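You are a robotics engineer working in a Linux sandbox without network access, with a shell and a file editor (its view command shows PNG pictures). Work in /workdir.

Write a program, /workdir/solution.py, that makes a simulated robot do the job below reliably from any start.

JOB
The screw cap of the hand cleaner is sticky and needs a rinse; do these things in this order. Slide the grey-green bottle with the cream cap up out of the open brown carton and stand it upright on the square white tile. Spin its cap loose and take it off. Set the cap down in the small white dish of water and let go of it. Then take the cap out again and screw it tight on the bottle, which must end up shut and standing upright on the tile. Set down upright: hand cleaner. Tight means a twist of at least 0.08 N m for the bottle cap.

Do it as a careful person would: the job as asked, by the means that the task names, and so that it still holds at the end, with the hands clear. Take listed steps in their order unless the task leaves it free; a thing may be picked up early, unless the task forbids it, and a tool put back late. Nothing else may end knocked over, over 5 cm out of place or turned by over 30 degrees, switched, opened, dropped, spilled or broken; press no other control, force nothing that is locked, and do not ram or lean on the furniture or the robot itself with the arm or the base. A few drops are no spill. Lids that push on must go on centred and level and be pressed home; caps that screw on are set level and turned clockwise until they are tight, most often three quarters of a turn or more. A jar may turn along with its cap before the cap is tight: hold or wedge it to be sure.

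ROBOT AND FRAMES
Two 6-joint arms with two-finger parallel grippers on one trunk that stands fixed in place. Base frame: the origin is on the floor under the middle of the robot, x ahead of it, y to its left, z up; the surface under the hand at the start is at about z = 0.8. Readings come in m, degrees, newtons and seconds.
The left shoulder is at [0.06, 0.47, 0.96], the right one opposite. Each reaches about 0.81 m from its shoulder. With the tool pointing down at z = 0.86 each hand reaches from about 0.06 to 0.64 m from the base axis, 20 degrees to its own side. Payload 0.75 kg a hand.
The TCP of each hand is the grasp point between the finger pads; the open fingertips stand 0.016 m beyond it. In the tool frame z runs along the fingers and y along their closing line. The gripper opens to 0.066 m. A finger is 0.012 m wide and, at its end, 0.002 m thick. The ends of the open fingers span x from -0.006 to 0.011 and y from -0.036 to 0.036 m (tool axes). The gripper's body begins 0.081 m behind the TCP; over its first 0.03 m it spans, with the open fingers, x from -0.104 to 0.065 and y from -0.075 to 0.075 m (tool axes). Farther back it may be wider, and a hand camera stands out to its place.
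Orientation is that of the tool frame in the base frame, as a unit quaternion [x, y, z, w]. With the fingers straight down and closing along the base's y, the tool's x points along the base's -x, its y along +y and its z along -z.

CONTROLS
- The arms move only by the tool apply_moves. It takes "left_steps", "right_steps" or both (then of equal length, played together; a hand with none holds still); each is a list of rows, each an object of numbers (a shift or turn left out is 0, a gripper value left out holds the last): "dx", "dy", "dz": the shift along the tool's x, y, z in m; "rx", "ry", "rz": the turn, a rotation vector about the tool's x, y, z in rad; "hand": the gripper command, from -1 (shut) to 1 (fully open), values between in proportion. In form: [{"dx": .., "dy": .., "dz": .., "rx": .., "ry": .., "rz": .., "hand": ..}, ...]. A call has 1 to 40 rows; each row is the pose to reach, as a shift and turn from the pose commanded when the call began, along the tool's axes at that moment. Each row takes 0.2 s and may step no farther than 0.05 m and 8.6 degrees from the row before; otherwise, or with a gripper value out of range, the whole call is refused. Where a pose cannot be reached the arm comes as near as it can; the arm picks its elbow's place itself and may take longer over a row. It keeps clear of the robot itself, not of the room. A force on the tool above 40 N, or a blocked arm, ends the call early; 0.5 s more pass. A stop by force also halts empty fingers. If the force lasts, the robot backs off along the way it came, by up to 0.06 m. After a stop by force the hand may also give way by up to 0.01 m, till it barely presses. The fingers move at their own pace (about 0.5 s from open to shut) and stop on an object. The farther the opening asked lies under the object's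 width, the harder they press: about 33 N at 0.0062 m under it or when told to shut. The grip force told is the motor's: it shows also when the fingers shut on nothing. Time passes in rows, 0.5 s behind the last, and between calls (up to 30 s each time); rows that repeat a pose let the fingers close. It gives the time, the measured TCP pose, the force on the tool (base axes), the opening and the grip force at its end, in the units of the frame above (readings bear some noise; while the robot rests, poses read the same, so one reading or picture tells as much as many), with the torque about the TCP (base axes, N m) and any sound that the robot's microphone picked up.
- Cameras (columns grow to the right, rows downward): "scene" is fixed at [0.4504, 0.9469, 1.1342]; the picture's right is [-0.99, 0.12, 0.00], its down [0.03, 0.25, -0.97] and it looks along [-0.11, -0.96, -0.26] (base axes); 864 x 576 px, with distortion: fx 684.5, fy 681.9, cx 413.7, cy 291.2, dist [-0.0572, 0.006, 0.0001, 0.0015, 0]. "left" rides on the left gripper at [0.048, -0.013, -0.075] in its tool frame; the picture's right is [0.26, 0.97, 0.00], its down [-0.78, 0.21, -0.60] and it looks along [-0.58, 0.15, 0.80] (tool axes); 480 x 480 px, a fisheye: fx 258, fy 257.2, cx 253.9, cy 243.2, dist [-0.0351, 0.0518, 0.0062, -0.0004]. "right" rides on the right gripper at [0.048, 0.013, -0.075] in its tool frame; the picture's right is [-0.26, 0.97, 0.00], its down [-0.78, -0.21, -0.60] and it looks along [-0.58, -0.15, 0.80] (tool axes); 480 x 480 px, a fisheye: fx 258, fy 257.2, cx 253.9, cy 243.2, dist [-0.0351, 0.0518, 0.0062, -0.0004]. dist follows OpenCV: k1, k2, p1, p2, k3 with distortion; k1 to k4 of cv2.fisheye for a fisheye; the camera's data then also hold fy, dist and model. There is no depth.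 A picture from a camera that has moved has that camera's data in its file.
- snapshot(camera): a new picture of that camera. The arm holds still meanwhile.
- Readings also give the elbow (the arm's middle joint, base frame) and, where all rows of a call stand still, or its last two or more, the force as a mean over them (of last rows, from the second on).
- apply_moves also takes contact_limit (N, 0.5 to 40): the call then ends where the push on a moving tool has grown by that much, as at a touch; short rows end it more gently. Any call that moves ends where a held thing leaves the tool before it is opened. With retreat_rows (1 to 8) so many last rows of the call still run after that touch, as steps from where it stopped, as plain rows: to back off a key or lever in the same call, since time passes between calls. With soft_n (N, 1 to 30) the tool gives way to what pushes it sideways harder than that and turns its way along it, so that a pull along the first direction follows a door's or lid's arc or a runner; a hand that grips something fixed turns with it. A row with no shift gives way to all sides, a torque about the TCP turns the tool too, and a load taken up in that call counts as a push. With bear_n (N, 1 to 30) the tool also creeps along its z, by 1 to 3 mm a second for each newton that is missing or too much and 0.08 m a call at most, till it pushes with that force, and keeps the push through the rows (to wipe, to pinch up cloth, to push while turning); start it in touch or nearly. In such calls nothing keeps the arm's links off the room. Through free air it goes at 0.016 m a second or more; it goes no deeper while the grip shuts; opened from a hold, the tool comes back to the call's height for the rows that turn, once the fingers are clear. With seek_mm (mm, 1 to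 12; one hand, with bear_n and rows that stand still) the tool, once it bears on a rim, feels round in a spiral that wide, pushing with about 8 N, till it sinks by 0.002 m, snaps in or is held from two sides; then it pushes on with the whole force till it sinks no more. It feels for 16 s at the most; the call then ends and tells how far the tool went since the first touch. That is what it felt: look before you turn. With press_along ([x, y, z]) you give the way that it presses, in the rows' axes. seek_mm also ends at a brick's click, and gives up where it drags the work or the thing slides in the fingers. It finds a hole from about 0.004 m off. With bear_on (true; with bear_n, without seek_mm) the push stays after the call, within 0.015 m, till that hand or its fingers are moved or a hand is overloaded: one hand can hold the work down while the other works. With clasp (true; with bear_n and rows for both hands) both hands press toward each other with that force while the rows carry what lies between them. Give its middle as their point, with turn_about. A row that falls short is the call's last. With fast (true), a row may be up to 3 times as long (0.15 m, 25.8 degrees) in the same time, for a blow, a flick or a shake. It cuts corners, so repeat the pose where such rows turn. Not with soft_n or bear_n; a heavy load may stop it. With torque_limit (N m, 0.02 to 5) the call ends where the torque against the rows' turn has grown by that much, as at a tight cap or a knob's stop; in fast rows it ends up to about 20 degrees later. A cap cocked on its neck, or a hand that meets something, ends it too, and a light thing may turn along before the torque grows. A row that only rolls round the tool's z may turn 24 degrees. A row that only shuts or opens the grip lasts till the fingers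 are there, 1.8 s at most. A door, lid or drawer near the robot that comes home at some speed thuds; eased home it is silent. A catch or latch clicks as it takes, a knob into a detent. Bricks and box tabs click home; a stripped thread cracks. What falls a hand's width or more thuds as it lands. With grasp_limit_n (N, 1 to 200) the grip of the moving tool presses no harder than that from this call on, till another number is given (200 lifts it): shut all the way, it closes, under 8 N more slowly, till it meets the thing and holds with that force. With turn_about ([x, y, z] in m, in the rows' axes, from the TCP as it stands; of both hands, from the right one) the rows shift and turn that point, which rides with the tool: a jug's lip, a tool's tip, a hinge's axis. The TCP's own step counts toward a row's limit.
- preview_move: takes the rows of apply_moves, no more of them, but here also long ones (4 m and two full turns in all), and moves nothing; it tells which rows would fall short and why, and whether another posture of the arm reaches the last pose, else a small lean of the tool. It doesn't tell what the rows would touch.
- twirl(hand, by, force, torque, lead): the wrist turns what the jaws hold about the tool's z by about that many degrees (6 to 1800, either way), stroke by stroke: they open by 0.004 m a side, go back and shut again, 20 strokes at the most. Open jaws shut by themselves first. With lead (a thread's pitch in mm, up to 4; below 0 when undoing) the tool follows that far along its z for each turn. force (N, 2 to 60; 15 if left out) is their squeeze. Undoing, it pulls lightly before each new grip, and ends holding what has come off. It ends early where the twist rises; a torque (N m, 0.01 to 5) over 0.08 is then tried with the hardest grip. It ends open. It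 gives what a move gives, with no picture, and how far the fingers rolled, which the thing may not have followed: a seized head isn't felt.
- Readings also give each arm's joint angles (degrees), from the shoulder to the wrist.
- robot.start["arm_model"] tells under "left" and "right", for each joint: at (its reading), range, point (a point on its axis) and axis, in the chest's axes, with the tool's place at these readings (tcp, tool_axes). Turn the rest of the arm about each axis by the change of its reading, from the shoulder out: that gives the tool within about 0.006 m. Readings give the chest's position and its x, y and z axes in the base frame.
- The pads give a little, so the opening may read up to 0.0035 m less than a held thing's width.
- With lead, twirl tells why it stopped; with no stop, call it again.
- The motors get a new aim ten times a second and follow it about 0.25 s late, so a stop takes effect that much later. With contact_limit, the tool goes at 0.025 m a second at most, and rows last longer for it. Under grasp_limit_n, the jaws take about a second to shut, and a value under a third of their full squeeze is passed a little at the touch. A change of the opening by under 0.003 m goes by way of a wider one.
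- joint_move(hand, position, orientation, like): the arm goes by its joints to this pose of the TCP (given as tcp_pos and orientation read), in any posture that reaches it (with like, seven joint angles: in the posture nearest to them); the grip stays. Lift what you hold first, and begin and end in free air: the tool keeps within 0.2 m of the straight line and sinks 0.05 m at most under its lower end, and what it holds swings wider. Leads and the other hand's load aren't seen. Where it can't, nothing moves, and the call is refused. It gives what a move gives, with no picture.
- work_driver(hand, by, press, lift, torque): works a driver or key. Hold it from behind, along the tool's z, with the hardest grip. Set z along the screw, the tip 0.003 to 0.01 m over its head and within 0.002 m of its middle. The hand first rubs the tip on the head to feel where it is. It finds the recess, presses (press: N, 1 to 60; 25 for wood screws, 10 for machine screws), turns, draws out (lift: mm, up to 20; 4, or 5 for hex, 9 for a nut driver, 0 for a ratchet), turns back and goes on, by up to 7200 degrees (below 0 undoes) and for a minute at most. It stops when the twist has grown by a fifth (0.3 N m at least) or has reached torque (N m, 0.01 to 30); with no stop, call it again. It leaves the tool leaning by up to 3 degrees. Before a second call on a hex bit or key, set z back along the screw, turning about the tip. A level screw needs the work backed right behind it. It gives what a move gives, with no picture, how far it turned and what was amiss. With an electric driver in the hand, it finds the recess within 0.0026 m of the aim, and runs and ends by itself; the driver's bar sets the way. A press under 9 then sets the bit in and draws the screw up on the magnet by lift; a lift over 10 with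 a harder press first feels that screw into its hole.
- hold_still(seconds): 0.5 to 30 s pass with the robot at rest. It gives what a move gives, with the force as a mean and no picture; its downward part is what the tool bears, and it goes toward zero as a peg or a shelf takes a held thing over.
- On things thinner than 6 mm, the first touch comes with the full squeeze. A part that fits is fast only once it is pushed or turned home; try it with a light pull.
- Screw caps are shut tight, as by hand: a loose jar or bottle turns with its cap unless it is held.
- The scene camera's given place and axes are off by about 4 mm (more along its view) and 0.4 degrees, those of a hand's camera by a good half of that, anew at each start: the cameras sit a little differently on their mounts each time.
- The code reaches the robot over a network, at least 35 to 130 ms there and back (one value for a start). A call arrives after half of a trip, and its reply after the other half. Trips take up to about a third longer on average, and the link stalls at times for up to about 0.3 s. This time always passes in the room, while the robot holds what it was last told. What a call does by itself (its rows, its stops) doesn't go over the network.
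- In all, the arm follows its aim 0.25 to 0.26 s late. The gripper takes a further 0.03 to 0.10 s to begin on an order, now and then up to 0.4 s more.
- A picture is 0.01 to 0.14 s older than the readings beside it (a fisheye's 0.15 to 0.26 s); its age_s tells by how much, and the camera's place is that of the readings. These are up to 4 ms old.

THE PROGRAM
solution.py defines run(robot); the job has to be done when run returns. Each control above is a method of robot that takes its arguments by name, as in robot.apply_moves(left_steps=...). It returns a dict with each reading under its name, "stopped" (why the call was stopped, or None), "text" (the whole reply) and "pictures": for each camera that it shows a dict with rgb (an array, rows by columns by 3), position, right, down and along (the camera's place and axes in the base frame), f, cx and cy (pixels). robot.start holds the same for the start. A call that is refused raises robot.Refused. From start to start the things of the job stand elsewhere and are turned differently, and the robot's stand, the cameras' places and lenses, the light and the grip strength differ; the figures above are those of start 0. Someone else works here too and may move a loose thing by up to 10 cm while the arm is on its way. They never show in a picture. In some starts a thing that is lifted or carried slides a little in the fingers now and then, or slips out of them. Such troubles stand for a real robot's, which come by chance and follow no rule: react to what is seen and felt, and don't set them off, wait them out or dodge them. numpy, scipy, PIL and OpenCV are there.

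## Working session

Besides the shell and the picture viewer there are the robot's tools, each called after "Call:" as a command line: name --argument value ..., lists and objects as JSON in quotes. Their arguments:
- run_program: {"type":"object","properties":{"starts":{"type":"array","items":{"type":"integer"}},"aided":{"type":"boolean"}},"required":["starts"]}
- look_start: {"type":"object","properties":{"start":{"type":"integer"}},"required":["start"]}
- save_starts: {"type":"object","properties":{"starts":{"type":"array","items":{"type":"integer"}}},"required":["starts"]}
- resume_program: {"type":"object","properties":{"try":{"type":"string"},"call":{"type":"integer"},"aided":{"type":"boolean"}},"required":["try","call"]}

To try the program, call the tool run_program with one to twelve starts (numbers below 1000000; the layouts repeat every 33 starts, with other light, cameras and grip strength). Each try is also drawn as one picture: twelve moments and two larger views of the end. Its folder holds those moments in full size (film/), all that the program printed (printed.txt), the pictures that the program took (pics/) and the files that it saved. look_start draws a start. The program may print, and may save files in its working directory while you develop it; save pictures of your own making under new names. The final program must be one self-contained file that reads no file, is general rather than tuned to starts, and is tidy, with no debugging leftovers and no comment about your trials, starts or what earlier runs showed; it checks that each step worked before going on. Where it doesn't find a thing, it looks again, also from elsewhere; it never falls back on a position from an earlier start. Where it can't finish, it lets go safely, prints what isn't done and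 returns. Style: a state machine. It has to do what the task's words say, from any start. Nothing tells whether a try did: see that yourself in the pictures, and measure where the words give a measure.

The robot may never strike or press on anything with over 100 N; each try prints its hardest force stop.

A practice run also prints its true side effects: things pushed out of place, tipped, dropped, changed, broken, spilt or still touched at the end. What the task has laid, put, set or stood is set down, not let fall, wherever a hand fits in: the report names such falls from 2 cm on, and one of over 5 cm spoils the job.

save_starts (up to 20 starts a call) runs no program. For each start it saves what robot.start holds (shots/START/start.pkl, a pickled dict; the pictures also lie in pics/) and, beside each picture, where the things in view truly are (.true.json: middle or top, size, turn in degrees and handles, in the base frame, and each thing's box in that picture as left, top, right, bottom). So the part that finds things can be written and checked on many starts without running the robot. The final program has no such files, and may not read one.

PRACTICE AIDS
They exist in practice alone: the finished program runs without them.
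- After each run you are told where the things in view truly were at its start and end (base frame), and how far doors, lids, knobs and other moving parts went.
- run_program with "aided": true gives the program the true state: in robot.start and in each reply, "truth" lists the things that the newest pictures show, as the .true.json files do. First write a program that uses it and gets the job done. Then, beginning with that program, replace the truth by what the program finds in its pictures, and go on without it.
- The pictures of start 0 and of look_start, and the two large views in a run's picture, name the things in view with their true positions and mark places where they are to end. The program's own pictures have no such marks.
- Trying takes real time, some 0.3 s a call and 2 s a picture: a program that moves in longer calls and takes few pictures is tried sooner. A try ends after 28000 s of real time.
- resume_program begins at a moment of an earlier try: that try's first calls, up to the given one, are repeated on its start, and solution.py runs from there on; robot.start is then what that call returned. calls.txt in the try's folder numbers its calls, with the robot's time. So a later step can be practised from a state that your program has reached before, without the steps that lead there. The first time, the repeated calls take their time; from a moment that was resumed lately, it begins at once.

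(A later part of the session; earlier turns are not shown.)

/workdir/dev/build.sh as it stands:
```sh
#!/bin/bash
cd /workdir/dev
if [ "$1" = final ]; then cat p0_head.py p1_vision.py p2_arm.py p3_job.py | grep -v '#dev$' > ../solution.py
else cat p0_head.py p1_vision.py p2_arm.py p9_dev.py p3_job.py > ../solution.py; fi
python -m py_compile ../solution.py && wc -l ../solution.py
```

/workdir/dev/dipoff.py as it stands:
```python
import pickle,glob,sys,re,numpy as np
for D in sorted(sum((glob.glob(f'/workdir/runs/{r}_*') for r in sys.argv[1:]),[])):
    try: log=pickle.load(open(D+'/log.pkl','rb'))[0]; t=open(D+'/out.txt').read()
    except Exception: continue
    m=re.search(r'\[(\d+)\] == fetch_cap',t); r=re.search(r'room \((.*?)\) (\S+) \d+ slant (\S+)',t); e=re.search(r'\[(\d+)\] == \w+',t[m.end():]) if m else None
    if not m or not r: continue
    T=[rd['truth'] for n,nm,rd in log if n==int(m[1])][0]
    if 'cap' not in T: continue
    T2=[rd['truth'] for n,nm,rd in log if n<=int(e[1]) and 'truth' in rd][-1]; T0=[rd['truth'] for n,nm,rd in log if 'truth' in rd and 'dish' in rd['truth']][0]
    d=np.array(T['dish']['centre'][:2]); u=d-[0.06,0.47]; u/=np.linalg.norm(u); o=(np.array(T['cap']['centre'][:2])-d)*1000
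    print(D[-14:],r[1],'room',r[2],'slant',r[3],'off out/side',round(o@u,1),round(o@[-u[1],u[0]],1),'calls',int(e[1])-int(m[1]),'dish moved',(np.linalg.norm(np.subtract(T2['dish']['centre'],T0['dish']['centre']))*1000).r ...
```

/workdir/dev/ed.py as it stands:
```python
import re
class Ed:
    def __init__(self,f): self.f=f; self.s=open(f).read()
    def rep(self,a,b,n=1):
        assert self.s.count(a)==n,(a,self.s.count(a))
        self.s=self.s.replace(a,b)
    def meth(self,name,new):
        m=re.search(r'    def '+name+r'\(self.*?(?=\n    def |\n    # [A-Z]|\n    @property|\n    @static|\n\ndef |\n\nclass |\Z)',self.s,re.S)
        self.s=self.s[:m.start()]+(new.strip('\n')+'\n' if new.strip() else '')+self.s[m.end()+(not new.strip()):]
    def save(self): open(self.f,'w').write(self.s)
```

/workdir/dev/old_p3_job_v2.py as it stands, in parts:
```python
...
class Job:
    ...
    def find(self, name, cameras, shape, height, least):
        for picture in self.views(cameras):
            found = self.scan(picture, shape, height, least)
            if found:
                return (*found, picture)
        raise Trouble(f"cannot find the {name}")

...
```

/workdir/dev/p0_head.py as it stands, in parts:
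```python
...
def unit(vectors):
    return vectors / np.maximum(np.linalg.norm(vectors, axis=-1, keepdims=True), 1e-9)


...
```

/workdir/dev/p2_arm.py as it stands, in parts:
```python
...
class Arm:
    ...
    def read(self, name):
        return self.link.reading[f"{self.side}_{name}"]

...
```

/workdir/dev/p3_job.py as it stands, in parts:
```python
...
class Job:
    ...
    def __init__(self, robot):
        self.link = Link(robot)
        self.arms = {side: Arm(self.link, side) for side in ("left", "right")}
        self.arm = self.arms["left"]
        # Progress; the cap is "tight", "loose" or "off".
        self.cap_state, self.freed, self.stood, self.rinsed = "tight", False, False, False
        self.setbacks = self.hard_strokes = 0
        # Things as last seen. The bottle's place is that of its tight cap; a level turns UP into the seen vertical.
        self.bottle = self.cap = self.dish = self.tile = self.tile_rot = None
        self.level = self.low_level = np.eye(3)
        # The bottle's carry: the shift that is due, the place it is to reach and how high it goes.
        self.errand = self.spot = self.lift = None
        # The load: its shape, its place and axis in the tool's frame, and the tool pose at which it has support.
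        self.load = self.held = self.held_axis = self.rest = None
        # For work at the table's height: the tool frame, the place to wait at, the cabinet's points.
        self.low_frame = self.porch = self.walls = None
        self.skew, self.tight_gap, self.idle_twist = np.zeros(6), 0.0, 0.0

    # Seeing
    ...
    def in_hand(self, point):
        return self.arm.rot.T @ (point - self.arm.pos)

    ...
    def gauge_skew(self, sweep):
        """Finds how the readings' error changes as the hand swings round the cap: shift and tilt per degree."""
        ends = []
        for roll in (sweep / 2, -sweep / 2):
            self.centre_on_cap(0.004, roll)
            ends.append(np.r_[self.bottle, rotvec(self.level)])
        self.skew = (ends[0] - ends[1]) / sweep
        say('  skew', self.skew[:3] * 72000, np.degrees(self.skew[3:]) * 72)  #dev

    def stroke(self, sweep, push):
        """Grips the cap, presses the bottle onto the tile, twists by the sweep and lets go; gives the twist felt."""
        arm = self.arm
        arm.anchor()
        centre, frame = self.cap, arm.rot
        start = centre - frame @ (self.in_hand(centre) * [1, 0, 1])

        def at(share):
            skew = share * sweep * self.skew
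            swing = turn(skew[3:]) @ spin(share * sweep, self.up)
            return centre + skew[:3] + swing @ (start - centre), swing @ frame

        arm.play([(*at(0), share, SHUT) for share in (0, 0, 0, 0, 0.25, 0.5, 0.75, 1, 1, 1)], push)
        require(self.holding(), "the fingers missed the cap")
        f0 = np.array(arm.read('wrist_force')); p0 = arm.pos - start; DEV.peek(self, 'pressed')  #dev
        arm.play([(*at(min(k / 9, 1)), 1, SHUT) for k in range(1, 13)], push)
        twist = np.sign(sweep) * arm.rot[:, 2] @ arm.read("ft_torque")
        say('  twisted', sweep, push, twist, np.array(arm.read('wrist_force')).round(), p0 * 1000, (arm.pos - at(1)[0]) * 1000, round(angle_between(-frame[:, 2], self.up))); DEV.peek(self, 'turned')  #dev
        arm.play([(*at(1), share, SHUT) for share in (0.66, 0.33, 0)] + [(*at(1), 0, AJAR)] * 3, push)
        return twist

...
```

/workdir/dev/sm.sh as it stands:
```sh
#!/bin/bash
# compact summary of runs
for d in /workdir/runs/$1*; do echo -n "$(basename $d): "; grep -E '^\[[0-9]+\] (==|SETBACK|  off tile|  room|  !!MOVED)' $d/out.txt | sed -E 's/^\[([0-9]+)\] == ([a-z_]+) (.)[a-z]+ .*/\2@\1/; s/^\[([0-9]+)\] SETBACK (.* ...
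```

Call:
run_program --starts '[51004,30,14,0,5002,10]' --aided true

```text
start 51004: the program ran to its end; ended at 400 s after 228 calls; force stops 0; side effects: none; picture: runs/039_start51004/film.png
truly, at the start (base frame, m): hand cleaner bottle middle [0.495, -0.062, 0.869], turned 66.0 degrees; baking tile top [0.494, 0.103, 0.805], turned 171.0 degrees; bottle cap middle [0.495, -0.062, 0.936], turned 66.0 degrees; mixing dish top [0.495, 0.41, 0.804], turned 8.0 degrees; open carton middle [0.5, -0.07, 0.842], turned 90.0 degrees; baking tile middle [0.494, 0.103, 0.803], turned 171.0 degrees; mixing dish middle [0.495, 0.41, 0.813], turned 8.0 degrees; top left small parts cabinet drawer middle [0.65, 0.43, 1.048], slid to 0.0 (shut 0.0, open 0.125); second left small parts cabinet drawer middle [0.65, 0.43, 0.975], slid to 0.0 (shut 0.0, open 0.125)
truly, at the end (base frame, m): hand cleaner bottle middle [0.475, 0.132, 0.871], turned 10.0 degrees; baking tile top [0.494, 0.103, 0.805], turned 171.0 degrees; bottle cap middle [0.475, 0.132, 0.938], turned 93.0 degrees; mixing dish top [0.497, 0.407, 0.804], turned 6.0 degrees; top left small parts cabinet drawer middle [0.65, 0.43, 1.048], slid to 0.0 (shut 0.0, open 0.125); second left small parts cabinet drawer middle [0.65, 0.43, 0.975], slid to 0.0 (shut 0.0, open 0.125); mixing dish middle [0.497, 0.407, 0.813], turned 6.0 degrees; open carton middle [0.5, -0.07, 0.842], turned 90.0 degrees; third left small parts cabinet drawer middle [0.65, 0.43, 0.902], slid to 0.0 (shut 0.0, open 0.125)
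truly, parts that move: top left small parts cabinet drawer slides from 0 (shut) to 125 (open) mm: 0 at the start, 0 to 0 on the way, 0 at the end; second left small parts cabinet drawer slides from 0 (shut) to 125 (open) mm: 0 at the start, 0 to 0 on the way, 0 at the end; third left small parts cabinet drawer slides from 0 (shut) to 125 (open) mm: 0 at the start, 0 to 0 on the way, 0 at the end; bottom left small parts cabinet drawer slides from 0 (shut) to 125 (open) mm: 0 at the start, 0 to 0 on the way, 0 at the end; bottom second small parts cabinet drawer slides from 0 (shut) to 125 (open) mm: 0 at the start, 0 to 0 on the way, 0 at the end
The cap is rinsed and tight, and the bottle stands on the tile.

start 30: the program ran to its end; ended at 415 s after 242 calls; force stops 0; side effects: none; picture: runs/039_start30/film.png
truly, at the start (base frame, m): hand cleaner bottle middle [0.545, -0.062, 0.869], turned 66.0 degrees; baking tile top [0.457, 0.126, 0.805], turned -176.0 degrees; bottle cap middle [0.545, -0.062, 0.936], turned 66.0 degrees; mixing dish top [0.553, 0.417, 0.804], turned -108.0 degrees; baking tile middle [0.457, 0.126, 0.803], turned -176.0 degrees
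truly, at the end (base frame, m): hand cleaner bottle middle [0.44, 0.151, 0.871], turned -156.0 degrees; baking tile top [0.457, 0.126, 0.805], turned -176.0 degrees; bottle cap middle [0.44, 0.151, 0.938], turned -113.0 degrees; mixing dish top [0.554, 0.414, 0.804], turned -106.0 degrees; top left small parts cabinet drawer middle [0.7, 0.43, 1.048], slid to 0.0 (shut 0.0, open 0.125); mixing dish middle [0.554, 0.414, 0.813], turned -106.0 degrees; second left small parts cabinet drawer middle [0.7, 0.43, 0.975], slid to 0.0 (shut 0.0, open 0.125); baking tile middle [0.457, 0.126, 0.803], turned -176.0 degrees; top second small parts cabinet drawer middle [0.7, 0.527, 1.048], slid to 0.0 (shut 0.0, open 0.125); open carton middle [0.55, -0.07, 0.842], turned 90.0 degrees
truly, parts that move: top left small parts cabinet drawer slides from 0 (shut) to 125 (open) mm: 0 at the start, 0 to 0 on the way, 0 at the end; second left small parts cabinet drawer slides from 0 (shut) to 125 (open) mm: 0 at the start, 0 to 0 on the way, 0 at the end; top second small parts cabinet drawer slides from 0 (shut) to 125 (open) mm: 0 at the start, 0 to 0 on the way, 0 at the end; third left small parts cabinet drawer slides from 0 (shut) to 125 (open) mm: 0 at the start, 0 to 0 on the way, 0 at the end; bottom left small parts cabinet drawer slides from 0 (shut) to 125 (open) mm: 0 at the start, 0 to 0 on the way, 0 at the end; second second small parts cabinet drawer slides from 0 (shut) to 125 (open) mm: 0 at the start, 0 to 0 on the way, 0 at the end; third second small parts cabinet drawer slides from 0 (shut) to 125 (open) mm: 0 at the start, 0 to 0 on the way, 0 at the end; bottom second small parts cabinet drawer slides from 0 (shut) to 125 (open) mm: 0 at the start, 0 to 0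 on the way, 0 at the end
The cap is rinsed and tight, and the bottle stands on the tile.

start 14: the program ran to its end; ended at 458 s after 261 calls; force stops 0; side effects: none; picture: runs/039_start14/film.png
truly, at the start (base frame, m): hand cleaner bottle middle [0.495, -0.062, 0.869], turned 66.0 degrees; baking tile top [0.519, 0.12, 0.805], turned -111.0 degrees; bottle cap middle [0.495, -0.062, 0.936], turned 66.0 degrees; mixing dish top [0.539, 0.329, 0.804], turned 118.0 degrees; open carton middle [0.5, -0.07, 0.842], turned 90.0 degrees; baking tile middle [0.519, 0.12, 0.803], turned -111.0 degrees
truly, at the end (base frame, m): hand cleaner bottle middle [0.517, 0.122, 0.871], turned -19.0 degrees; baking tile top [0.519, 0.12, 0.805], turned -111.0 degrees; bottle cap middle [0.517, 0.122, 0.938], turned 96.0 degrees; mixing dish top [0.542, 0.329, 0.804], turned 116.0 degrees; open carton middle [0.5, -0.07, 0.842], turned 90.0 degrees; mixing dish middle [0.542, 0.329, 0.813], turned 116.0 degrees
The cap is rinsed and tight, and the bottle stands on the tile.

start 0: the program ran to its end; ended at 423 s after 241 calls; force stops 0; side effects: none; picture: runs/039_start0/film.png
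truly, at the start (base frame, m): hand cleaner bottle middle [0.495, -0.012, 0.869], turned 66.0 degrees; baking tile top [0.411, 0.249, 0.805], turned 98.0 degrees; bottle cap middle [0.495, -0.012, 0.936], turned 66.0 degrees; mixing dish top [0.513, 0.398, 0.804], turned -135.0 degrees; baking tile middle [0.411, 0.249, 0.803], turned 98.0 degrees; mixing dish middle [0.513, 0.398, 0.813], turned -135.0 degrees; open carton middle [0.5, -0.02, 0.842], turned 90.0 degrees
truly, at the end (base frame, m): hand cleaner bottle middle [0.416, 0.245, 0.871], turned -31.0 degrees; baking tile top [0.411, 0.249, 0.805], turned 98.0 degrees; bottle cap middle [0.416, 0.245, 0.938], turned 44.0 degrees; mixing dish top [0.513, 0.398, 0.804], turned -135.0 degrees; baking tile middle [0.411, 0.249, 0.803], turned 98.0 degrees; mixing dish middle [0.513, 0.398, 0.813], turned -135.0 degrees; open carton middle [0.5, -0.02, 0.842], turned 90.0 degrees
The cap is rinsed and tight, and the bottle stands on the tile.

start 5002: the program ran to its end; ended at 420 s after 243 calls; force stops 0; side effects: none; picture: runs/039_start5002/film.png
truly, at the start (base frame, m): hand cleaner bottle middle [0.495, -0.062, 0.869], turned 66.0 degrees; baking tile top [0.494, 0.103, 0.805], turned 171.0 degrees; bottle cap middle [0.495, -0.062, 0.936], turned 66.0 degrees; mixing dish top [0.495, 0.41, 0.804], turned 8.0 degrees; baking tile middle [0.494, 0.103, 0.803], turned 171.0 degrees; open carton middle [0.5, -0.07, 0.842], turned 90.0 degrees; mixing dish middle [0.495, 0.41, 0.813], turned 8.0 degrees; top left small parts cabinet drawer middle [0.65, 0.43, 1.048], slid to 0.0 (shut 0.0, open 0.125); second left small parts cabinet drawer middle [0.65, 0.43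, 0.975], slid to 0.0 (shut 0.0, open 0.125)
truly, at the end (base frame, m): hand cleaner bottle middle [0.479, 0.134, 0.871], turned -18.0 degrees; baking tile top [0.494, 0.103, 0.805], turned 171.0 degrees; bottle cap middle [0.479, 0.134, 0.938], turned 50.0 degrees; mixing dish top [0.497, 0.408, 0.804], turned 7.0 degrees; top left small parts cabinet drawer middle [0.65, 0.43, 1.048], slid to 0.0 (shut 0.0, open 0.125); second left small parts cabinet drawer middle [0.65, 0.43, 0.975], slid to 0.0 (shut 0.0, open 0.125); mixing dish middle [0.497, 0.408, 0.813], turned 7.0 degrees; open carton middle [0.5, -0.07, 0.842], turned 90.0 degrees; third left small parts cabinet drawer middle [0.65, 0.43, 0.902], slid to 0.0 (shut 0.0, open 0.125)
truly, parts that move: top left small parts cabinet drawer slides from 0 (shut) to 125 (open) mm: 0 at the start, 0 to 0 on the way, 0 at the end; second left small parts cabinet drawer slides from 0 (shut) to 125 (open) mm: 0 at the start, 0 to 0 on the way, 0 at the end; third left small parts cabinet drawer slides from 0 (shut) to 125 (open) mm: 0 at the start, 0 to 0 on the way, 0 at the end; bottom left small parts cabinet drawer slides from 0 (shut) to 125 (open) mm: 0 at the start, 0 to 0 on the way, 0 at the end; bottom second small parts cabinet drawer slides from 0 (shut) to 125 (open) mm: 0 at the start, 0 to 0 on the way, 0 at the end
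The cap is rinsed and tight, and the bottle stands on the tile.

start 10: the program ran to its end; ended at 530 s after 319 calls; force stops 0; side effects: none; picture: runs/039_start10/film.png
truly, at the start (base frame, m): hand cleaner bottle middle [0.545, -0.062, 0.869], turned 66.0 degrees; baking tile top [0.593, 0.14, 0.805], turned 111.0 degrees; bottle cap middle [0.545, -0.062, 0.936], turned 66.0 degrees; mixing dish top [0.571, 0.351, 0.804], turned 167.0 degrees; open carton middle [0.55, -0.07, 0.842], turned 90.0 degrees; baking tile middle [0.593, 0.14, 0.803], turned 111.0 degrees; mixing dish middle [0.571, 0.351, 0.813], turned 167.0 degrees
truly, at the end (base frame, m): hand cleaner bottle middle [0.588, 0.136, 0.871], turned -70.0 degrees; baking tile top [0.593, 0.14, 0.805], turned 111.0 degrees; bottle cap middle [0.588, 0.136, 0.938], turned -36.0 degrees; mixing dish top [0.571, 0.351, 0.804], turned 167.0 degrees; top left small parts cabinet drawer middle [0.7, 0.43, 1.048], slid to 0.0 (shut 0.0, open 0.125); mixing dish middle [0.571, 0.351, 0.813], turned 167.0 degrees; second left small parts cabinet drawer middle [0.7, 0.43, 0.975], slid to 0.0 (shut 0.0, open 0.125); top second small parts cabinet drawer middle [0.7, 0.527, 1.048], slid to 0.0 (shut 0.0, open 0.125); open carton middle [0.55, -0.07, 0.842], turned 90.0 degrees
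truly, parts that move: top left small parts cabinet drawer slides from 0 (shut) to 125 (open) mm: 0 at the start, 0 to 0 on the way, 0 at the end; second left small parts cabinet drawer slides from 0 (shut) to 125 (open) mm: 0 at the start, 0 to 0 on the way, 0 at the end; top second small parts cabinet drawer slides from 0 (shut) to 125 (open) mm: 0 at the start, 0 to 0 on the way, 0 at the end; second second small parts cabinet drawer slides from 0 (shut) to 125 (open) mm: 0 at the start, 0 to 0 on the way, 0 at the end; third left small parts cabinet drawer slides from 0 (shut) to 125 (open) mm: 0 at the start, 0 to 0 on the way, 0 at the end; bottom left small parts cabinet drawer slides from 0 (shut) to 125 (open) mm: 0 at the start, 0 to 0 on the way, 0 at the end; third second small parts cabinet drawer slides from 0 (shut) to 125 (open) mm: 0 at the start, 0 to 0 on the way, 0 at the end; bottom second small parts cabinet drawer slides from 0 (shut) to 125 (open) mm: 0 at the start, 0 to 0 on the way, 0 at the end
The cap is rinsed and tight, and the bottle stands on the tile.
```

```bash
cd /workdir/dev; python dipoff.py 039; ./sm.sh 039 | cut -c1-260
```

```text
uns/039_start0 -105, 0 room 22.04 slant 1.82 off out/side -0.2 1.0 calls 16 dish moved 0.0 [ 0.9 -0.2 11.3]
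ns/039_start10 -5, 0 room 15.52 slant 13.58 off out/side -0.7 -1.2 calls 14 dish moved 0.0 [ 0.9  1.3 11.2]
ns/039_start14 -90, 4 room 14.14 slant 4.93 off out/side -0.6 1.9 calls 10 dish moved 2.0 [-0.4 -0.3 11.6]
ns/039_start30 -140, 8 room 17.48 slant 8.0 off out/side 0.2 -2.0 calls 11 dish moved 3.0 [-0.9  0.5 12.5]
/039_start5002 -130, 4 room 17.23 slant 5.71 off out/side -0.1 1.0 calls 12 dish moved 1.0 [-0.5 -0.6 13.5]
039_start51004 -130, 0 room 15.41 slant 5.63 off out/side -0.6 -3.1 calls 10 dish moved 4.0 [-0.5 -0.9 11.9]
039_start0:  survey@0 (277:270 [ 84. -261.]) pickB@3 liftB@16 standB@19 survey@31 (14:2 [ 2. -1.]) faceB@34 unscrew@43 liftC@106 find_dish@113 room(-105, 0)22 dipC@119 fetchC@131 faceB@147 seatC@153 spin_down@171 tighten@219 survey@239 (5:5 [ 5. -4.]) 
039_start10:  survey@0 (171:171 [ -48. -202.]) pickB@3 liftB@29 standB@32 survey@44 (33:35 [-41. 10.]) faceB@46 unscrew@54 liftC@127 find_dish@135 room(-5, 0)15 dipC@140 fetchC@155 faceB@169 seatC@175 spin_down@196 tighten@269 survey@291 (53:56 [-52. 40.]) pic
039_start14:  survey@0 (181:179 [ -24. -182.]) pickB@3 liftB@16 standB@19 survey@32 (25:27 [-14. 34.]) faceB@35 unscrew@44 liftC@102 find_dish@109 room(-90, 4)14 dipC@114 fetchC@126 faceB@136 MOVED dish [0.538, 0.331, 0.813] [0.542, 0.329, 0.813] seatC@142 spi
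039_start30:  survey@0 (197:194 [ 88. -188.]) pickB@3 liftB@17 standB@20 survey@31 (24:25 [-26. 15.]) faceB@34 unscrew@41 liftC@91 find_dish@98 room(-140, 8)17 dipC@104 fetchC@120 faceB@131 seatC@137 spin_down@153 tighten@210 survey@240 (20:26 [-17. 25.]) 
039_start5002:  survey@0 (164:163 [ 1. -165.]) pickB@7 liftB@26 standB@29 survey@40 (25:25 [-21. 29.]) faceB@43 unscrew@52 liftC@107 find_dish@117 room(-130, 4)17 dipC@123 fetchC@134 faceB@146 seatC@153 spin_down@171 tighten@223 survey@241 (26:28 [-15. 31.]) 
039_start51004:  survey@0 (173:163 [ 1. -165.]) pickB@3 liftB@15 standB@18 survey@29 (25:26 [-22. 29.]) faceB@32 unscrew@41 liftC@101 find_dish@107 room(-130, 0)15 dipC@113 fetchC@124 faceB@134 seatC@141 spin_down@158 tighten@209 survey@226 (25:26 [-19. 29.]) 
```

```bash
cd /workdir/dev; sed -n '/== unscrew/,/== lift_cap/p;/== seat_cap/,/== pick_bottle/p' ../runs/039_start10/out.txt | grep -v "see CAP\|see BODY" | cut -c1-175 | grep -v "  gap" | awk 'NR<100'
```

```text
[54] == unscrew left 95.2
[58]   see BOTTLE 0.76 [550 152 938] tilt [-3.2  2.9] hand [-0.9  2.5 13.7] B[552 150 871] y93 t0 C[552 150 938] y93 t0
[62]   see BOTTLE 0.81 [549 152 937] tilt [-3.1  2.9] hand [ 2.6 -1.7 12.5] B[552 150 871] y93 t0 C[552 150 938] y93 t0
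[64]   see BOTTLE 0.78 [549 152 937] tilt [-3.1  3. ] hand [ 0.7  0.8 13.9] B[552 150 871] y93 t0 C[552 150 938] y93 t0
[66]   see BOTTLE 0.78 [552 151 946] tilt [-4.1 -0.3] hand [-4.2  1.4  6.8] B[552 150 871] y93 t0 C[552 150 938] y93 t0
[69]   see BOTTLE 0.8 [552 151 946] tilt [-4.2 -0.4] hand [ 1.5  0.6 14.8] B[552 150 871] y93 t0 C[552 150 938] y93 t0
[69]   skew [-3.   1.  -9.1] [1.1 3.4 0. ]
[73]   see BOTTLE 0.81 [550 150 943] tilt [-4.   1.1] hand [ 3.  -1.1 16.5] B[552 150 871] y93 t0 C[552 150 938] y93 t0
[76]   see BOTTLE 0.82 [551 150 943] tilt [-4.1  1.1] hand [ 0.2  0.7 12.2] B[552 150 871] y93 t0 C[552 150 938] y93 t0
[78]   twisted 28 12.0 0.14 [-14.   9.  12.] [-1.1 -0.4 -0.7] [0.4 3.1 0.4] 15
[82]   see BOTTLE 0.81 [552 154 943] tilt [-4.1  1.1] hand [ 1.9  3.  10.8] B[553 154 871] y105 t0 C[553 154 938] y119 t0
[84]   see BOTTLE 0.82 [551 154 943] tilt [-4.1  1.1] hand [ 0.9 -1.1 13.4] B[553 154 871] y105 t0 C[553 154 938] y119 t0
[86]   twisted 28 13.5 0.08 [11. -8. 23.] [ 0.5  0.2 -1.1] [0.5 0.3 0.2] 15
[90]   see BOTTLE 0.82 [553 156 946] tilt [-4.1 -0.2] hand [-0.5  2.7  9.1] B[553 154 871] y106 t0 C[553 154 938] y148 t0
[93]   see BOTTLE 0.8 [553 156 946] tilt [-4.  -0.4] hand [ 0.1 -0.2 11.7] B[553 154 871] y106 t0 C[553 154 938] y148 t0
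[95]   twisted 72 5 -0.01 [-14.  10.   2.] [ 0.1  1.1 -0.8] [-1.4  0.1 -0.1] 21
[100]   see BOTTLE 0.8 [553 156 946] tilt [-3.8 -0.1] hand [ 2.  -0.6 12.5] B[553 155 871] y107 t0 C[553 155 939] y-140 t0
[102]   twisted 72 5 0.03 [-11.   9.   7.] [ 0.8  0.  -0.3] [-1.8  0.6  1.2] 20
[107]   see BOTTLE 0.81 [552 158 946] tilt [-3.8 -0.2] hand [ 2.  -0.3 13.7] B[551 157 871] y111 t0 C[551 157 940] y-66 t0
[109]   twisted 72 5 0.01 [-11.   8.   4.] [-0.1  0.  -0.5] [-2.3 -0.   1. ] 20
[114]   see BOTTLE 0.81 [550 160 946] tilt [-3.9  0. ] hand [ 5.8 -1.2 15.1] B[549 159 871] y115 t0 C[549 159 940] y7 t0
[116]   see BOTTLE 0.83 [549 160 945] tilt [-4.3 -0.1] hand [ 0.3  0.5 15.1] B[549 159 871] y115 t0 C[549 159 940] y7 t0
[118]   twisted 72 5 0.03 [-15.   9.   3.] [-2.3  0.5 -0.8] [-3.2  0.7  1.1] 17
[122]   see BOTTLE 0.83 [547 163 945] tilt [-4.1  0.1] hand [ 3.7 -0.3 14. ] B[547 162 871] y120 t0 C[547 162 941] y80 t0
[124]   see BOTTLE 0.82 [546 162 945] tilt [-4.4 -0. ] hand [ 1.9 -1.  15.9] B[547 162 871] y120 t0 C[547 162 941] y80 t0
[126]   twisted 72 5 0.07 [-11.   9.   6.] [ 0.8 -0.1 -0.4] [-0.5  0.3  2.3] 16
[127] == lift_cap left 221.1
[175] == seat_cap left 292.0
[176]   slant 15.42 stretch 561.45
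[196] == spin_down left 318.3
[200]   see BOTTLE 0.8 [548 162 946] tilt [-4.2  0. ] hand [-2.1  1.1 13.4] B[549 162 871] y121 t0 C[549 162 941] y156 t0
[203]   see BOTTLE 0.83 [548 162 945] tilt [-4.4  0. ] hand [ 0.9  0.1 15.2] B[549 162 871] y121 t0 C[549 162 941] y156 t0
[206]   see BOTTLE 0.78 [545 163 938] tilt [-3.5  2.4] hand [ 5.   2.1 20.5] B[549 162 871] y121 t0 C[549 162 941] y156 t0
[210]   see BOTTLE 0.8 [545 163 938] tilt [-3.7  2.6] hand [ 2.8 -0.5 17. ] B[549 162 871] y121 t0 C[549 162 941] y156 t0
[210]   skew [-2.2  0.9 -7.1] [ 0.8  2.6 -0. ]
[211]   see BOTTLE 0.81 [545 163 937] tilt [-3.6  2.7] hand [ 2.9 -0.3 17.1] B[549 162 871] y121 t0 C[549 162 941] y156 t0
[213]   twisted -72 6 -0.11 [-16.   6.   4.] [ 1.1 -0.   0.3] [-1.2  0.5  0.2] 19
[218]   see BOTTLE 0.81 [542 164 937] tilt [-3.7  2.2] hand [ 4.6  1.9 17. ] B[545 163 871] y116 t0 C[545 163 940] y84 t0
[220]   see BOTTLE 0.78 [542 164 938] tilt [-3.8  2.8] hand [ 2.1 -1.1 15.6] B[545 163 871] y116 t0 C[545 163 940] y84 t0
[222]   twisted -72 6 -0.05 [-17.   7.   3.] [ 0.8  0.4 -0.8] [-1.6  1.9 -1. ] 17
[226]   see BOTTLE 0.78 [541 166 937] tilt [-3.7  2.4] hand [ 2.4  2.6 15.4] B[544 165 871] y109 t0 C[544 165 940] y11 t0
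[229]   see BOTTLE 0.79 [541 166 938] tilt [-3.9  2.8] hand [ 1.6 -1.5 16.1] B[544 165 871] y109 t0 C[544 165 940] y11 t0
[231]   twisted -72 6 -0.1 [-17.   7.   1.] [-0.2  0.  -0.9] [ 0.1  0.6 -1.8] 16
[235]   see BOTTLE 0.79 [540 167 937] tilt [-3.8  2.5] hand [ 2.1  1.  14.3] B[543 166 871] y107 t0 C[543 166 939] y-61 t0
[237]   twisted -72 6 -0.09 [-10.   4.   6.] [ 0.3 -1.1 -0.3] [ 0.5 -0.8 -0.9] 17
[240]   see BOTTLE 0.8 [539 166 938] tilt [-4.   2.2] hand [ 2.6 -0.1 15.5] B[542 166 871] y106 t0 C[542 166 939] y-135 t0
[242]   twisted -72 6 -0.01 [-16.   7.   3.] [ 0.4 -0.2 -0.6] [-0.1 -0.4 -2. ] 16
[247]   see BOTTLE 0.77 [538 167 937] tilt [-4.   2.1] hand [ 2.1  1.3 15.8] B[541 166 871] y103 t0 C[541 166 938] y152 t0
[251]   see BOTTLE 0.77 [538 167 938] tilt [-4.1  2.6] hand [ 2.1  0.1 15.5] B[541 166 871] y103 t0 C[541 166 938] y152 t0
[255]   see BOTTLE 0.75 [538 167 938] tilt [-4.1  2.7] hand [-1.3 -1.7  9.6] B[541 166 871] y103 t0 C[541 166 938] y152 t0
[259]   see BOTTLE 0.77 [538 167 938] tilt [-4.   2.6] hand [ 1.3  0.5 13.5] B[541 166 871] y103 t0 C[541 166 938] y152 t0
[261]   twisted -72 6 -0.04 [-16.   9.   0.] [-0.3 -0.5 -0.8] [ 0.5  2.9 -1.9] 16
[264]   see BOTTLE 0.75 [538 171 937] tilt [-3.9  2.5] hand [ 1.1  5.  14.9] B[541 170 871] y46 t0 C[541 170 938] y81 t0
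[266]   see BOTTLE 0.77 [538 171 938] tilt [-4.1  2.6] hand [ 1.6  0.3 13.7] B[541 170 871] y46 t0 C[541 170 938] y81 t0
[268]   twisted -72 6 0.02 [-13.   5.   8.] [-0.3 -0.4 -1. ] [-0.1  1.7 -1.6] 15
[269] == tighten left 444.7
[273]   see BOTTLE 0.69 [538 173 940] tilt [-4.8  2.2] hand [ 0.1  1.6 11.2] B[540 173 871] y-25 t0 C[540 173 938] y9 t0
[275]   see BOTTLE 0.71 [537 173 941] tilt [-4.8  2.1] hand [ 0.4  0.2 11.7] B[540 173 871] y-25 t0 C[540 173 938] y9 t0
[277]   twisted -28 13 0.09 [-11.   6.  12.] [ 0.2 -0.1 -0.5] [ 0.4  2.  -2.2] 9
[282]   see BOTTLE 0.72 [538 176 941] tilt [-4.6  2.1] hand [-0.2  2.4 11.1] B[540 176 871] y-53 t0 C[540 176 938] y-18 t0
[285]   see BOTTLE 0.68 [538 176 941] tilt [-4.7  2.1] hand [ 0.2 -0.4 12.9] B[540 176 871] y-53 t0 C[540 176 938] y-18 t0
[287]   twisted -28 14 0.15 [-4.  1. 16.] [ 0.5  0.7 -0. ] [ 0.5  2.8 -1.5] 9
[291] == survey left 483.2
[293]   scan WHOLE_BODY 0.8 [532 136 951] tilt [-2.9 -1.1] hand [-143.9   29.8  321.3] B[541 180 871] y-79 t0 C[541 180 938] y-44 t0
[293]   scan TILE 0.82 [576  90 829] tilt [-3.6 -2.4] hand [-138.3   32.1  459.1] [0.593, 0.14, 0.803]
[293]   off tile 53.18 [-45.3  43.2   0. ] true 56 [-52.  40.]
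[293] AGAIN the bottle stands too near the tile's edge
[293] == pick_bottle left 486.1
```

```bash
cd /workdir/dev; cat > walk.py <<'E'
import pickle,glob,sys,re,numpy as np
rows=[]
for D in sorted(sum((glob.glob(f'/workdir/runs/{r}_*') for r in sys.argv[1:]),[])):
    try: t=open(D+'/out.txt').read()
    except Exception: continue
    a=t.find('== unscrew'); b=t.find('== survey',t.find('== tighten'))
    if a<0 or b<0: continue
    P=np.array([[float(x) for x in m.split()][:2] for m in re.findall(r' B\[(.*?)\]',t[a:b])])
    if not len(P): continue
    o=re.findall(r'off tile (\S+) .*true (\d+)',t[b:])
    rows.append(f"{D.split('/')[-1].replace('_start',':')} {np.linalg.norm(P[-1]-P[0]):.0f}{(P[-1]-P[0]).astype(int).tolist()} off {o[0][1] if o else '?'}")
print(' | '.join(rows))
E
python walk.py 030 031 032 033 034 035 037 038 039
```

```text
037:51004 8[8, -1] off 28 | 037:51006 27[-10, 25] off 50 | 038:0 11[-9, -6] off 8 | 038:10 28[-16, 23] off 46 | 038:14 4[3, 2] off 29 | 038:22 15[-8, 13] off 39 | 038:30 6[6, -2] off 16 | 038:4 9[-9, -1] off 32 | 038:51004 7[7, 2] off 29 | 038:51006 14[-12, 8] off 45 | 039:0 4[3, -2] off 5 | 039:10 29[-12, 26] off 56 | 039:14 12[4, 11] off 40 | 039:30 11[8, 8] off 26 | 039:5002 6[6, 2] off 28 | 039:51004 3[3, 1] off 26
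```

```bash
cd /workdir/dev; cp p3_job.py old_p3_job_v8.py; cat > e1.py <<'E'
from ed import Ed
e=Ed('p3_job.py')
e.rep("""        self.skew = (ends[0] - ends[1]) / sweep
""","""        self.skew, self.station = (ends[0] - ends[1]) / sweep, np.mean(ends, axis=0)[:3]
""")
e.rep("""        start = centre - frame @ (self.in_hand(centre) * [1, 0, 1])
""","""        start = centre - frame @ (self.in_hand(centre) * [1, 0, 1])
        walked = (self.bottle + sweep / 2 * self.skew[:3] - self.station) * [1, 1, 0]
        steer = -unit(walked) * min(0.3 * np.linalg.norm(walked), 0.002)
""")
e.rep("return centre + skew[:3] + swing @ (start - centre), swing @ frame","return centre + skew[:3] + share * steer + swing @ (start - centre), swing @ frame")
e.rep("""        self.skew, self.tight_gap, self.idle_twist = np.zeros(6), 0.0, 0.0
""","""        # For twisting: the readings' error per degree, where the bottle is to stay, what a tight and a loose cap read.
        self.skew, self.station, self.tight_gap, self.idle_twist = np.zeros(6), None, 0.0, 0.0
""")
e.rep('''"""Grips the cap, presses the bottle onto the tile, twists by the sweep and lets go; gives the twist felt."""''','''"""Grips the cap, presses the bottle onto the tile, twists while steering against its walk; gives the twist felt."""''')
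e.save()
E
python e1.py; ./build.sh
```

```text
1148 ../solution.py
```

Call:
run_program --starts '[10,51006,22,4,13,27]' --aided true

```text
start 10: the program ran to its end; ended at 533 s after 319 calls; force stops 0; side effects: none; picture: runs/040_start10/film.png
truly, at the start (base frame, m): hand cleaner bottle middle [0.545, -0.062, 0.869], turned 66.0 degrees; baking tile top [0.593, 0.14, 0.805], turned 111.0 degrees; bottle cap middle [0.545, -0.062, 0.936], turned 66.0 degrees; mixing dish top [0.571, 0.351, 0.804], turned 167.0 degrees; open carton middle [0.55, -0.07, 0.842], turned 90.0 degrees; baking tile middle [0.593, 0.14, 0.803], turned 111.0 degrees; mixing dish middle [0.571, 0.351, 0.813], turned 167.0 degrees
truly, at the end (base frame, m): hand cleaner bottle middle [0.591, 0.138, 0.871], turned -86.0 degrees; baking tile top [0.593, 0.14, 0.805], turned 111.0 degrees; bottle cap middle [0.591, 0.138, 0.938], turned -41.0 degrees; mixing dish top [0.568, 0.352, 0.804], turned 165.0 degrees; top left small parts cabinet drawer middle [0.7, 0.43, 1.048], slid to 0.0 (shut 0.0, open 0.125); mixing dish middle [0.568, 0.352, 0.813], turned 165.0 degrees; second left small parts cabinet drawer middle [0.7, 0.43, 0.975], slid to 0.0 (shut 0.0, open 0.125); top second small parts cabinet drawer middle [0.7, 0.527, 1.048], slid to 0.0 (shut 0.0, open 0.125); open carton middle [0.55, -0.07, 0.842], turned 90.0 degrees
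truly, parts that move: top left small parts cabinet drawer slides from 0 (shut) to 125 (open) mm: 0 at the start, 0 to 0 on the way, 0 at the end; second left small parts cabinet drawer slides from 0 (shut) to 125 (open) mm: 0 at the start, 0 to 0 on the way, 0 at the end; top second small parts cabinet drawer slides from 0 (shut) to 125 (open) mm: 0 at the start, 0 to 0 on the way, 0 at the end; third left small parts cabinet drawer slides from 0 (shut) to 125 (open) mm: 0 at the start, 0 to 0 on the way, 0 at the end; bottom left small parts cabinet drawer slides from 0 (shut) to 125 (open) mm: 0 at the start, 0 to 0 on the way, 0 at the end; second second small parts cabinet drawer slides from 0 (shut) to 125 (open) mm: 0 at the start, 0 to 0 on the way, 0 at the end; third second small parts cabinet drawer slides from 0 (shut) to 125 (open) mm: 0 at the start, 0 to 0 on the way, 0 at the end; bottom second small parts cabinet drawer slides from 0 (shut) to 125 (open) mm: 0 at the start, 0 to 0 on the way, 0 at the end
The cap is rinsed and tight, and the bottle stands on the tile.

start 51006: the program ran to its end; ended at 548 s after 331 calls; force stops 0; side effects: none; picture: runs/040_start51006/film.png
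truly, at the start (base frame, m): hand cleaner bottle middle [0.545, -0.062, 0.869], turned 66.0 degrees; baking tile top [0.576, 0.106, 0.805], turned 176.0 degrees; bottle cap middle [0.545, -0.062, 0.936], turned 66.0 degrees; mixing dish top [0.407, 0.275, 0.804], turned 93.0 degrees; mixing dish middle [0.407, 0.275, 0.813], turned 93.0 degrees; baking tile middle [0.576, 0.106, 0.803], turned 176.0 degrees; open carton middle [0.55, -0.07, 0.842], turned 90.0 degrees
truly, at the end (base frame, m): hand cleaner bottle middle [0.573, 0.108, 0.871], turned -35.0 degrees; baking tile top [0.576, 0.106, 0.805], turned 176.0 degrees; bottle cap middle [0.573, 0.108, 0.938], turned 52.0 degrees; mixing dish top [0.403, 0.277, 0.804], turned 95.0 degrees; mixing dish middle [0.403, 0.277, 0.813], turned 95.0 degrees; open carton middle [0.55, -0.07, 0.842], turned 90.0 degrees
Setback: the bottle slipped out of the fingers.
The cap is rinsed and tight, and the bottle stands on the tile.

start 22: the program ran to its end; ended at 499 s after 270 calls; force stops 0; side effects: none; picture: runs/040_start22/film.png
truly, at the start (base frame, m): hand cleaner bottle middle [0.545, -0.112, 0.869], turned 66.0 degrees; baking tile top [0.485, 0.046, 0.805], turned 175.0 degrees; bottle cap middle [0.545, -0.112, 0.936], turned 66.0 degrees; mixing dish top [0.595, 0.235, 0.804], turned -114.0 degrees; open carton middle [0.55, -0.12, 0.842], turned 90.0 degrees; baking tile middle [0.485, 0.046, 0.803], turned 175.0 degrees; mixing dish middle [0.595, 0.235, 0.813], turned -114.0 degrees; top left small parts cabinet drawer middle [0.7, 0.38, 1.048], slid to 0.0 (shut 0.0, open 0.125)
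truly, at the end (base frame, m): hand cleaner bottle middle [0.483, 0.043, 0.871], turned -99.0 degrees; baking tile top [0.485, 0.046, 0.805], turned 175.0 degrees; bottle cap middle [0.483, 0.043, 0.938], turned -58.0 degrees; mixing dish top [0.595, 0.236, 0.804], turned -114.0 degrees; top left small parts cabinet drawer middle [0.7, 0.38, 1.048], slid to 0.0 (shut 0.0, open 0.125); second left small parts cabinet drawer middle [0.7, 0.38, 0.975], slid to 0.0 (shut 0.0, open 0.125); open carton middle [0.55, -0.12, 0.842], turned 90.0 degrees; marbled clay charm middle [0.699, 0.38, 0.96], turned 180.0 degrees; mixing dish middle [0.595, 0.236, 0.813], turned -114.0 degrees
truly, parts that move: top left small parts cabinet drawer slides from 0 (shut) to 125 (open) mm: 0 at the start, 0 to 0 on the way, 0 at the end; second left small parts cabinet drawer slides from 0 (shut) to 125 (open) mm: 0 at the start, 0 to 0 on the way, 0 at the end; third left small parts cabinet drawer slides from 0 (shut) to 125 (open) mm: 0 at the start, 0 to 0 on the way, 0 at the end; bottom left small parts cabinet drawer slides from 0 (shut) to 125 (open) mm: 0 at the start, 0 to 0 on the way, 0 at the end
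The cap is rinsed and tight, and the bottle stands on the tile.

start 4: the program ran to its end; ended at 423 s after 251 calls; force stops 0; side effects: none; picture: runs/040_start4/film.png
truly, at the start (base frame, m): hand cleaner bottle middle [0.495, -0.112, 0.869], turned 66.0 degrees; baking tile top [0.487, 0.075, 0.805], turned 12.0 degrees; bottle cap middle [0.495, -0.112, 0.936], turned 66.0 degrees; mixing dish top [0.46, 0.246, 0.804], turned 79.0 degrees; open carton middle [0.5, -0.12, 0.842], turned 90.0 degrees; baking tile middle [0.487, 0.075, 0.803], turned 12.0 degrees; mixing dish middle [0.46, 0.246, 0.813], turned 79.0 degrees; top left small parts cabinet drawer middle [0.65, 0.38, 1.048], slid to 0.0 (shut 0.0, open 0.125); second left small parts cabinet drawer middle [0.65, 0.38, 0.975], slid to 0.0 (shut 0.0, open 0.125); marbled clay charm middle [0.649, 0.38, 0.96], turned 180.0 degrees; clay mould pack middle [0.724, -0.242, 0.824], turned -43.0 degrees; third left small parts cabinet drawer middle [0.65, 0.38, 0.902], slid to 0.0 (shut 0.0, open 0.125); melamine board middle [0.692, -0.363, 0.802], turned 89.0 degrees
truly, at the end (base frame, m): hand cleaner bottle middle [0.46, 0.095, 0.871], turned -68.0 degrees; baking tile top [0.487, 0.075, 0.805], turned 12.0 degrees; bottle cap middle [0.46, 0.095, 0.938], turned -23.0 degrees; mixing dish top [0.461, 0.247, 0.804], turned 81.0 degrees; top left small parts cabinet drawer middle [0.65, 0.38, 1.048], slid to 0.0 (shut 0.0, open 0.125); second left small parts cabinet drawer middle [0.65, 0.38, 0.975], slid to 0.0 (shut 0.0, open 0.125); mixing dish middle [0.461, 0.247, 0.813], turned 81.0 degrees; marbled clay charm middle [0.649, 0.38, 0.96], turned 180.0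 degrees; open carton middle [0.5, -0.12, 0.842], turned 90.0 degrees; third left small parts cabinet drawer middle [0.65, 0.38, 0.902], slid to 0.0 (shut 0.0, open 0.125)
truly, parts that move: top left small parts cabinet drawer slides from 0 (shut) to 125 (open) mm: 0 at the start, 0 to 0 on the way, 0 at the end; second left small parts cabinet drawer slides from 0 (shut) to 125 (open) mm: 0 at the start, 0 to 0 on the way, 0 at the end; third left small parts cabinet drawer slides from 0 (shut) to 125 (open) mm: 0 at the start, 0 to 0 on the way, 0 at the end
The cap is rinsed and tight, and the bottle stands on the tile.

start 13: the program ran to its end; ended at 437 s after 245 calls; force stops 0; side effects: none; picture: runs/040_start13/film.png
truly, at the start (base frame, m): hand cleaner bottle middle [0.545, -0.112, 0.869], turned 66.0 degrees; baking tile top [0.512, 0.056, 0.805], turned -87.0 degrees; bottle cap middle [0.545, -0.112, 0.936], turned 66.0 degrees; mixing dish top [0.408, 0.232, 0.804], turned 19.0 degrees; mixing dish middle [0.408, 0.232, 0.813], turned 19.0 degrees; open carton middle [0.55, -0.12, 0.842], turned 90.0 degrees; baking tile middle [0.512, 0.056, 0.803], turned -87.0 degrees
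truly, at the end (base frame, m): hand cleaner bottle middle [0.514, 0.058, 0.871], turned -59.0 degrees; baking tile top [0.512, 0.056, 0.805], turned -87.0 degrees; bottle cap middle [0.514, 0.058, 0.938], turned -16.0 degrees; mixing dish top [0.408, 0.231, 0.804], turned 19.0 degrees; mixing dish middle [0.408, 0.231, 0.813], turned 19.0 degrees; open carton middle [0.55, -0.12, 0.842], turned 90.0 degrees
The cap is rinsed and tight, and the bottle stands on the tile.

start 27: the program ran to its end; ended at 491 s after 291 calls; force stops 0; side effects: none; picture: runs/040_start27/film.png
truly, at the start (base frame, m): hand cleaner bottle middle [0.545, -0.062, 0.869], turned 66.0 degrees; baking tile top [0.589, 0.208, 0.805], turned 28.0 degrees; bottle cap middle [0.545, -0.062, 0.936], turned 66.0 degrees; mixing dish top [0.412, 0.232, 0.804], turned 47.0 degrees; open carton middle [0.55, -0.07, 0.842], turned 90.0 degrees; mixing dish middle [0.412, 0.232, 0.813], turned 47.0 degrees; baking tile middle [0.589, 0.208, 0.803], turned 28.0 degrees
truly, at the end (base frame, m): hand cleaner bottle middle [0.589, 0.208, 0.871], turned -94.0 degrees; baking tile top [0.589, 0.208, 0.805], turned 28.0 degrees; bottle cap middle [0.589, 0.208, 0.938], turned -47.0 degrees; mixing dish top [0.405, 0.235, 0.804], turned 52.0 degrees; mixing dish middle [0.405, 0.235, 0.813], turned 52.0 degrees; open carton middle [0.55, -0.07, 0.842], turned 90.0 degrees
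The cap is rinsed and tight, and the bottle stands on the tile.
```

```bash
cd /workdir/dev; python walk.py 040; python dipoff.py 040; ./sm.sh 040 | cut -c1-330
```

```text
040:10 19[-6, 18] off 41 | 040:13 4[2, 4] off 36 | 040:22 9[-6, 7] off 35 | 040:27 5[-5, 1] off 39 | 040:4 5[-1, 5] off 25 | 040:51006 14[-3, 14] off 41
ns/040_start10 -10, 0 room 13.32 slant 17.86 off out/side -2.7 -1.6 calls 11 dish moved 3.0 [ 0.3  0.7 11.1]
ns/040_start13 10, 0 room 30.0 slant 10.86 off out/side -1.6 -1.1 calls 10 dish moved 1.0 [ 0.5  0.1 11.3]
ns/040_start22 30, 0 room 30.0 slant 9.65 off out/side -0.4 0.9 calls 12 dish moved 1.0 [ 2.3  0.2 10.7]
ns/040_start27 -10, 0 room 30.0 slant 9.28 off out/side -5.8 -0.3 calls 11 dish moved 8.0 [-1.2  2.8  9.6]
uns/040_start4 0, 0 room 30.0 slant 7.85 off out/side -1.5 2.6 calls 14 dish moved 1.0 [ 1.6  0.1 11.1]
040_start51006 0, 0 room 30.0 slant 17.17 off out/side -1.4 0.4 calls 11 dish moved 4.0 [ 0.3 -0.8 10.7]
040_start10:  survey@0 (173:171 [ -48. -202.]) pickB@3 liftB@16 standB@19 survey@31 (32:34 [-39. 7.]) faceB@33 unscrew@42 liftC@107 find_dish@120 room(-10, 0)13 dipC@125 fetchC@139 faceB@150 seatC@156 spin_down@186 tighten@268 survey@287 (37:41 [-43. 27.]) pickB@289 liftB@306 standB@309 survey@317 (4:3 [-2. -2.]) 
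040_start13:  survey@0 (175:169 [ 33. -168.]) pickB@3 liftB@17 standB@20 survey@30 (29:31 [-27. 30.]) faceB@33 unscrew@41 liftC@92 find_dish@98 room(10, 0)30 dipC@103 fetchC@115 faceB@125 seatC@131 spin_down@145 tighten@189 survey@218 (34:36 [-24. 35.]) pickB@220 liftB@232 standB@235 survey@243 (2:2 [2. 2.]) 
040_start22:  survey@0 (157:152 [ 60. -158.]) pickB@3 liftB@18 standB@21 survey@31 (30:29 [-21. 31.]) faceB@35 unscrew@44 liftC@92 find_dish@98 room(30, 0)30 dipC@105 fetchC@121 faceB@133 seatC@139 spin_down@157 tighten@218 survey@234 (37:35 [-26. 37.]) pickB@237 liftB@251 standB@254 survey@261 (7:3 [-2. -3.]) 
040_start27:  survey@0 (215:218 [ -44. -270.]) pickB@3 liftB@17 standB@20 survey@33 (34:35 [-40. 0.]) faceB@36 unscrew@45 liftC@107 find_dish@118 room(-10, 0)30 dipC@123 fetchC@134 faceB@145 seatC@151 spin_down@171 tighten@233 survey@261 (38:39 [-44. 0.]) pickB@263 liftB@278 standB@281 survey@289 (1:0 [0. 0.]) 
040_start4:  survey@0 (185:185 [ 8. -187.]) pickB@3 liftB@16 standB@19 survey@32 (21:21 [-25. 15.]) faceB@35 unscrew@44 liftC@104 find_dish@115 room(0, 0)30 dipC@120 fetchC@132 faceB@146 seatC@152 spin_down@169 tighten@220 survey@249 (23:25 [-27. 20.]) 
040_start51006:  survey@0 (187:170 [ -31. -168.]) pickB@3 liftB@18 standB@21 survey@36 (41:42 [-7. 43.]) pickB@38 liftB@51 standB@54 survey@61 (28:31 [-29. 29.]) faceB@63 unscrew@72 liftC@140 find_dish@148 room(0, 0)30 dipC@153 MOVED dish [0.407, 0.275, 0.813] [0.403, 0.277, 0.813] fetchC@164 faceB@175 seatC@180 spin_down@196 ti
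```

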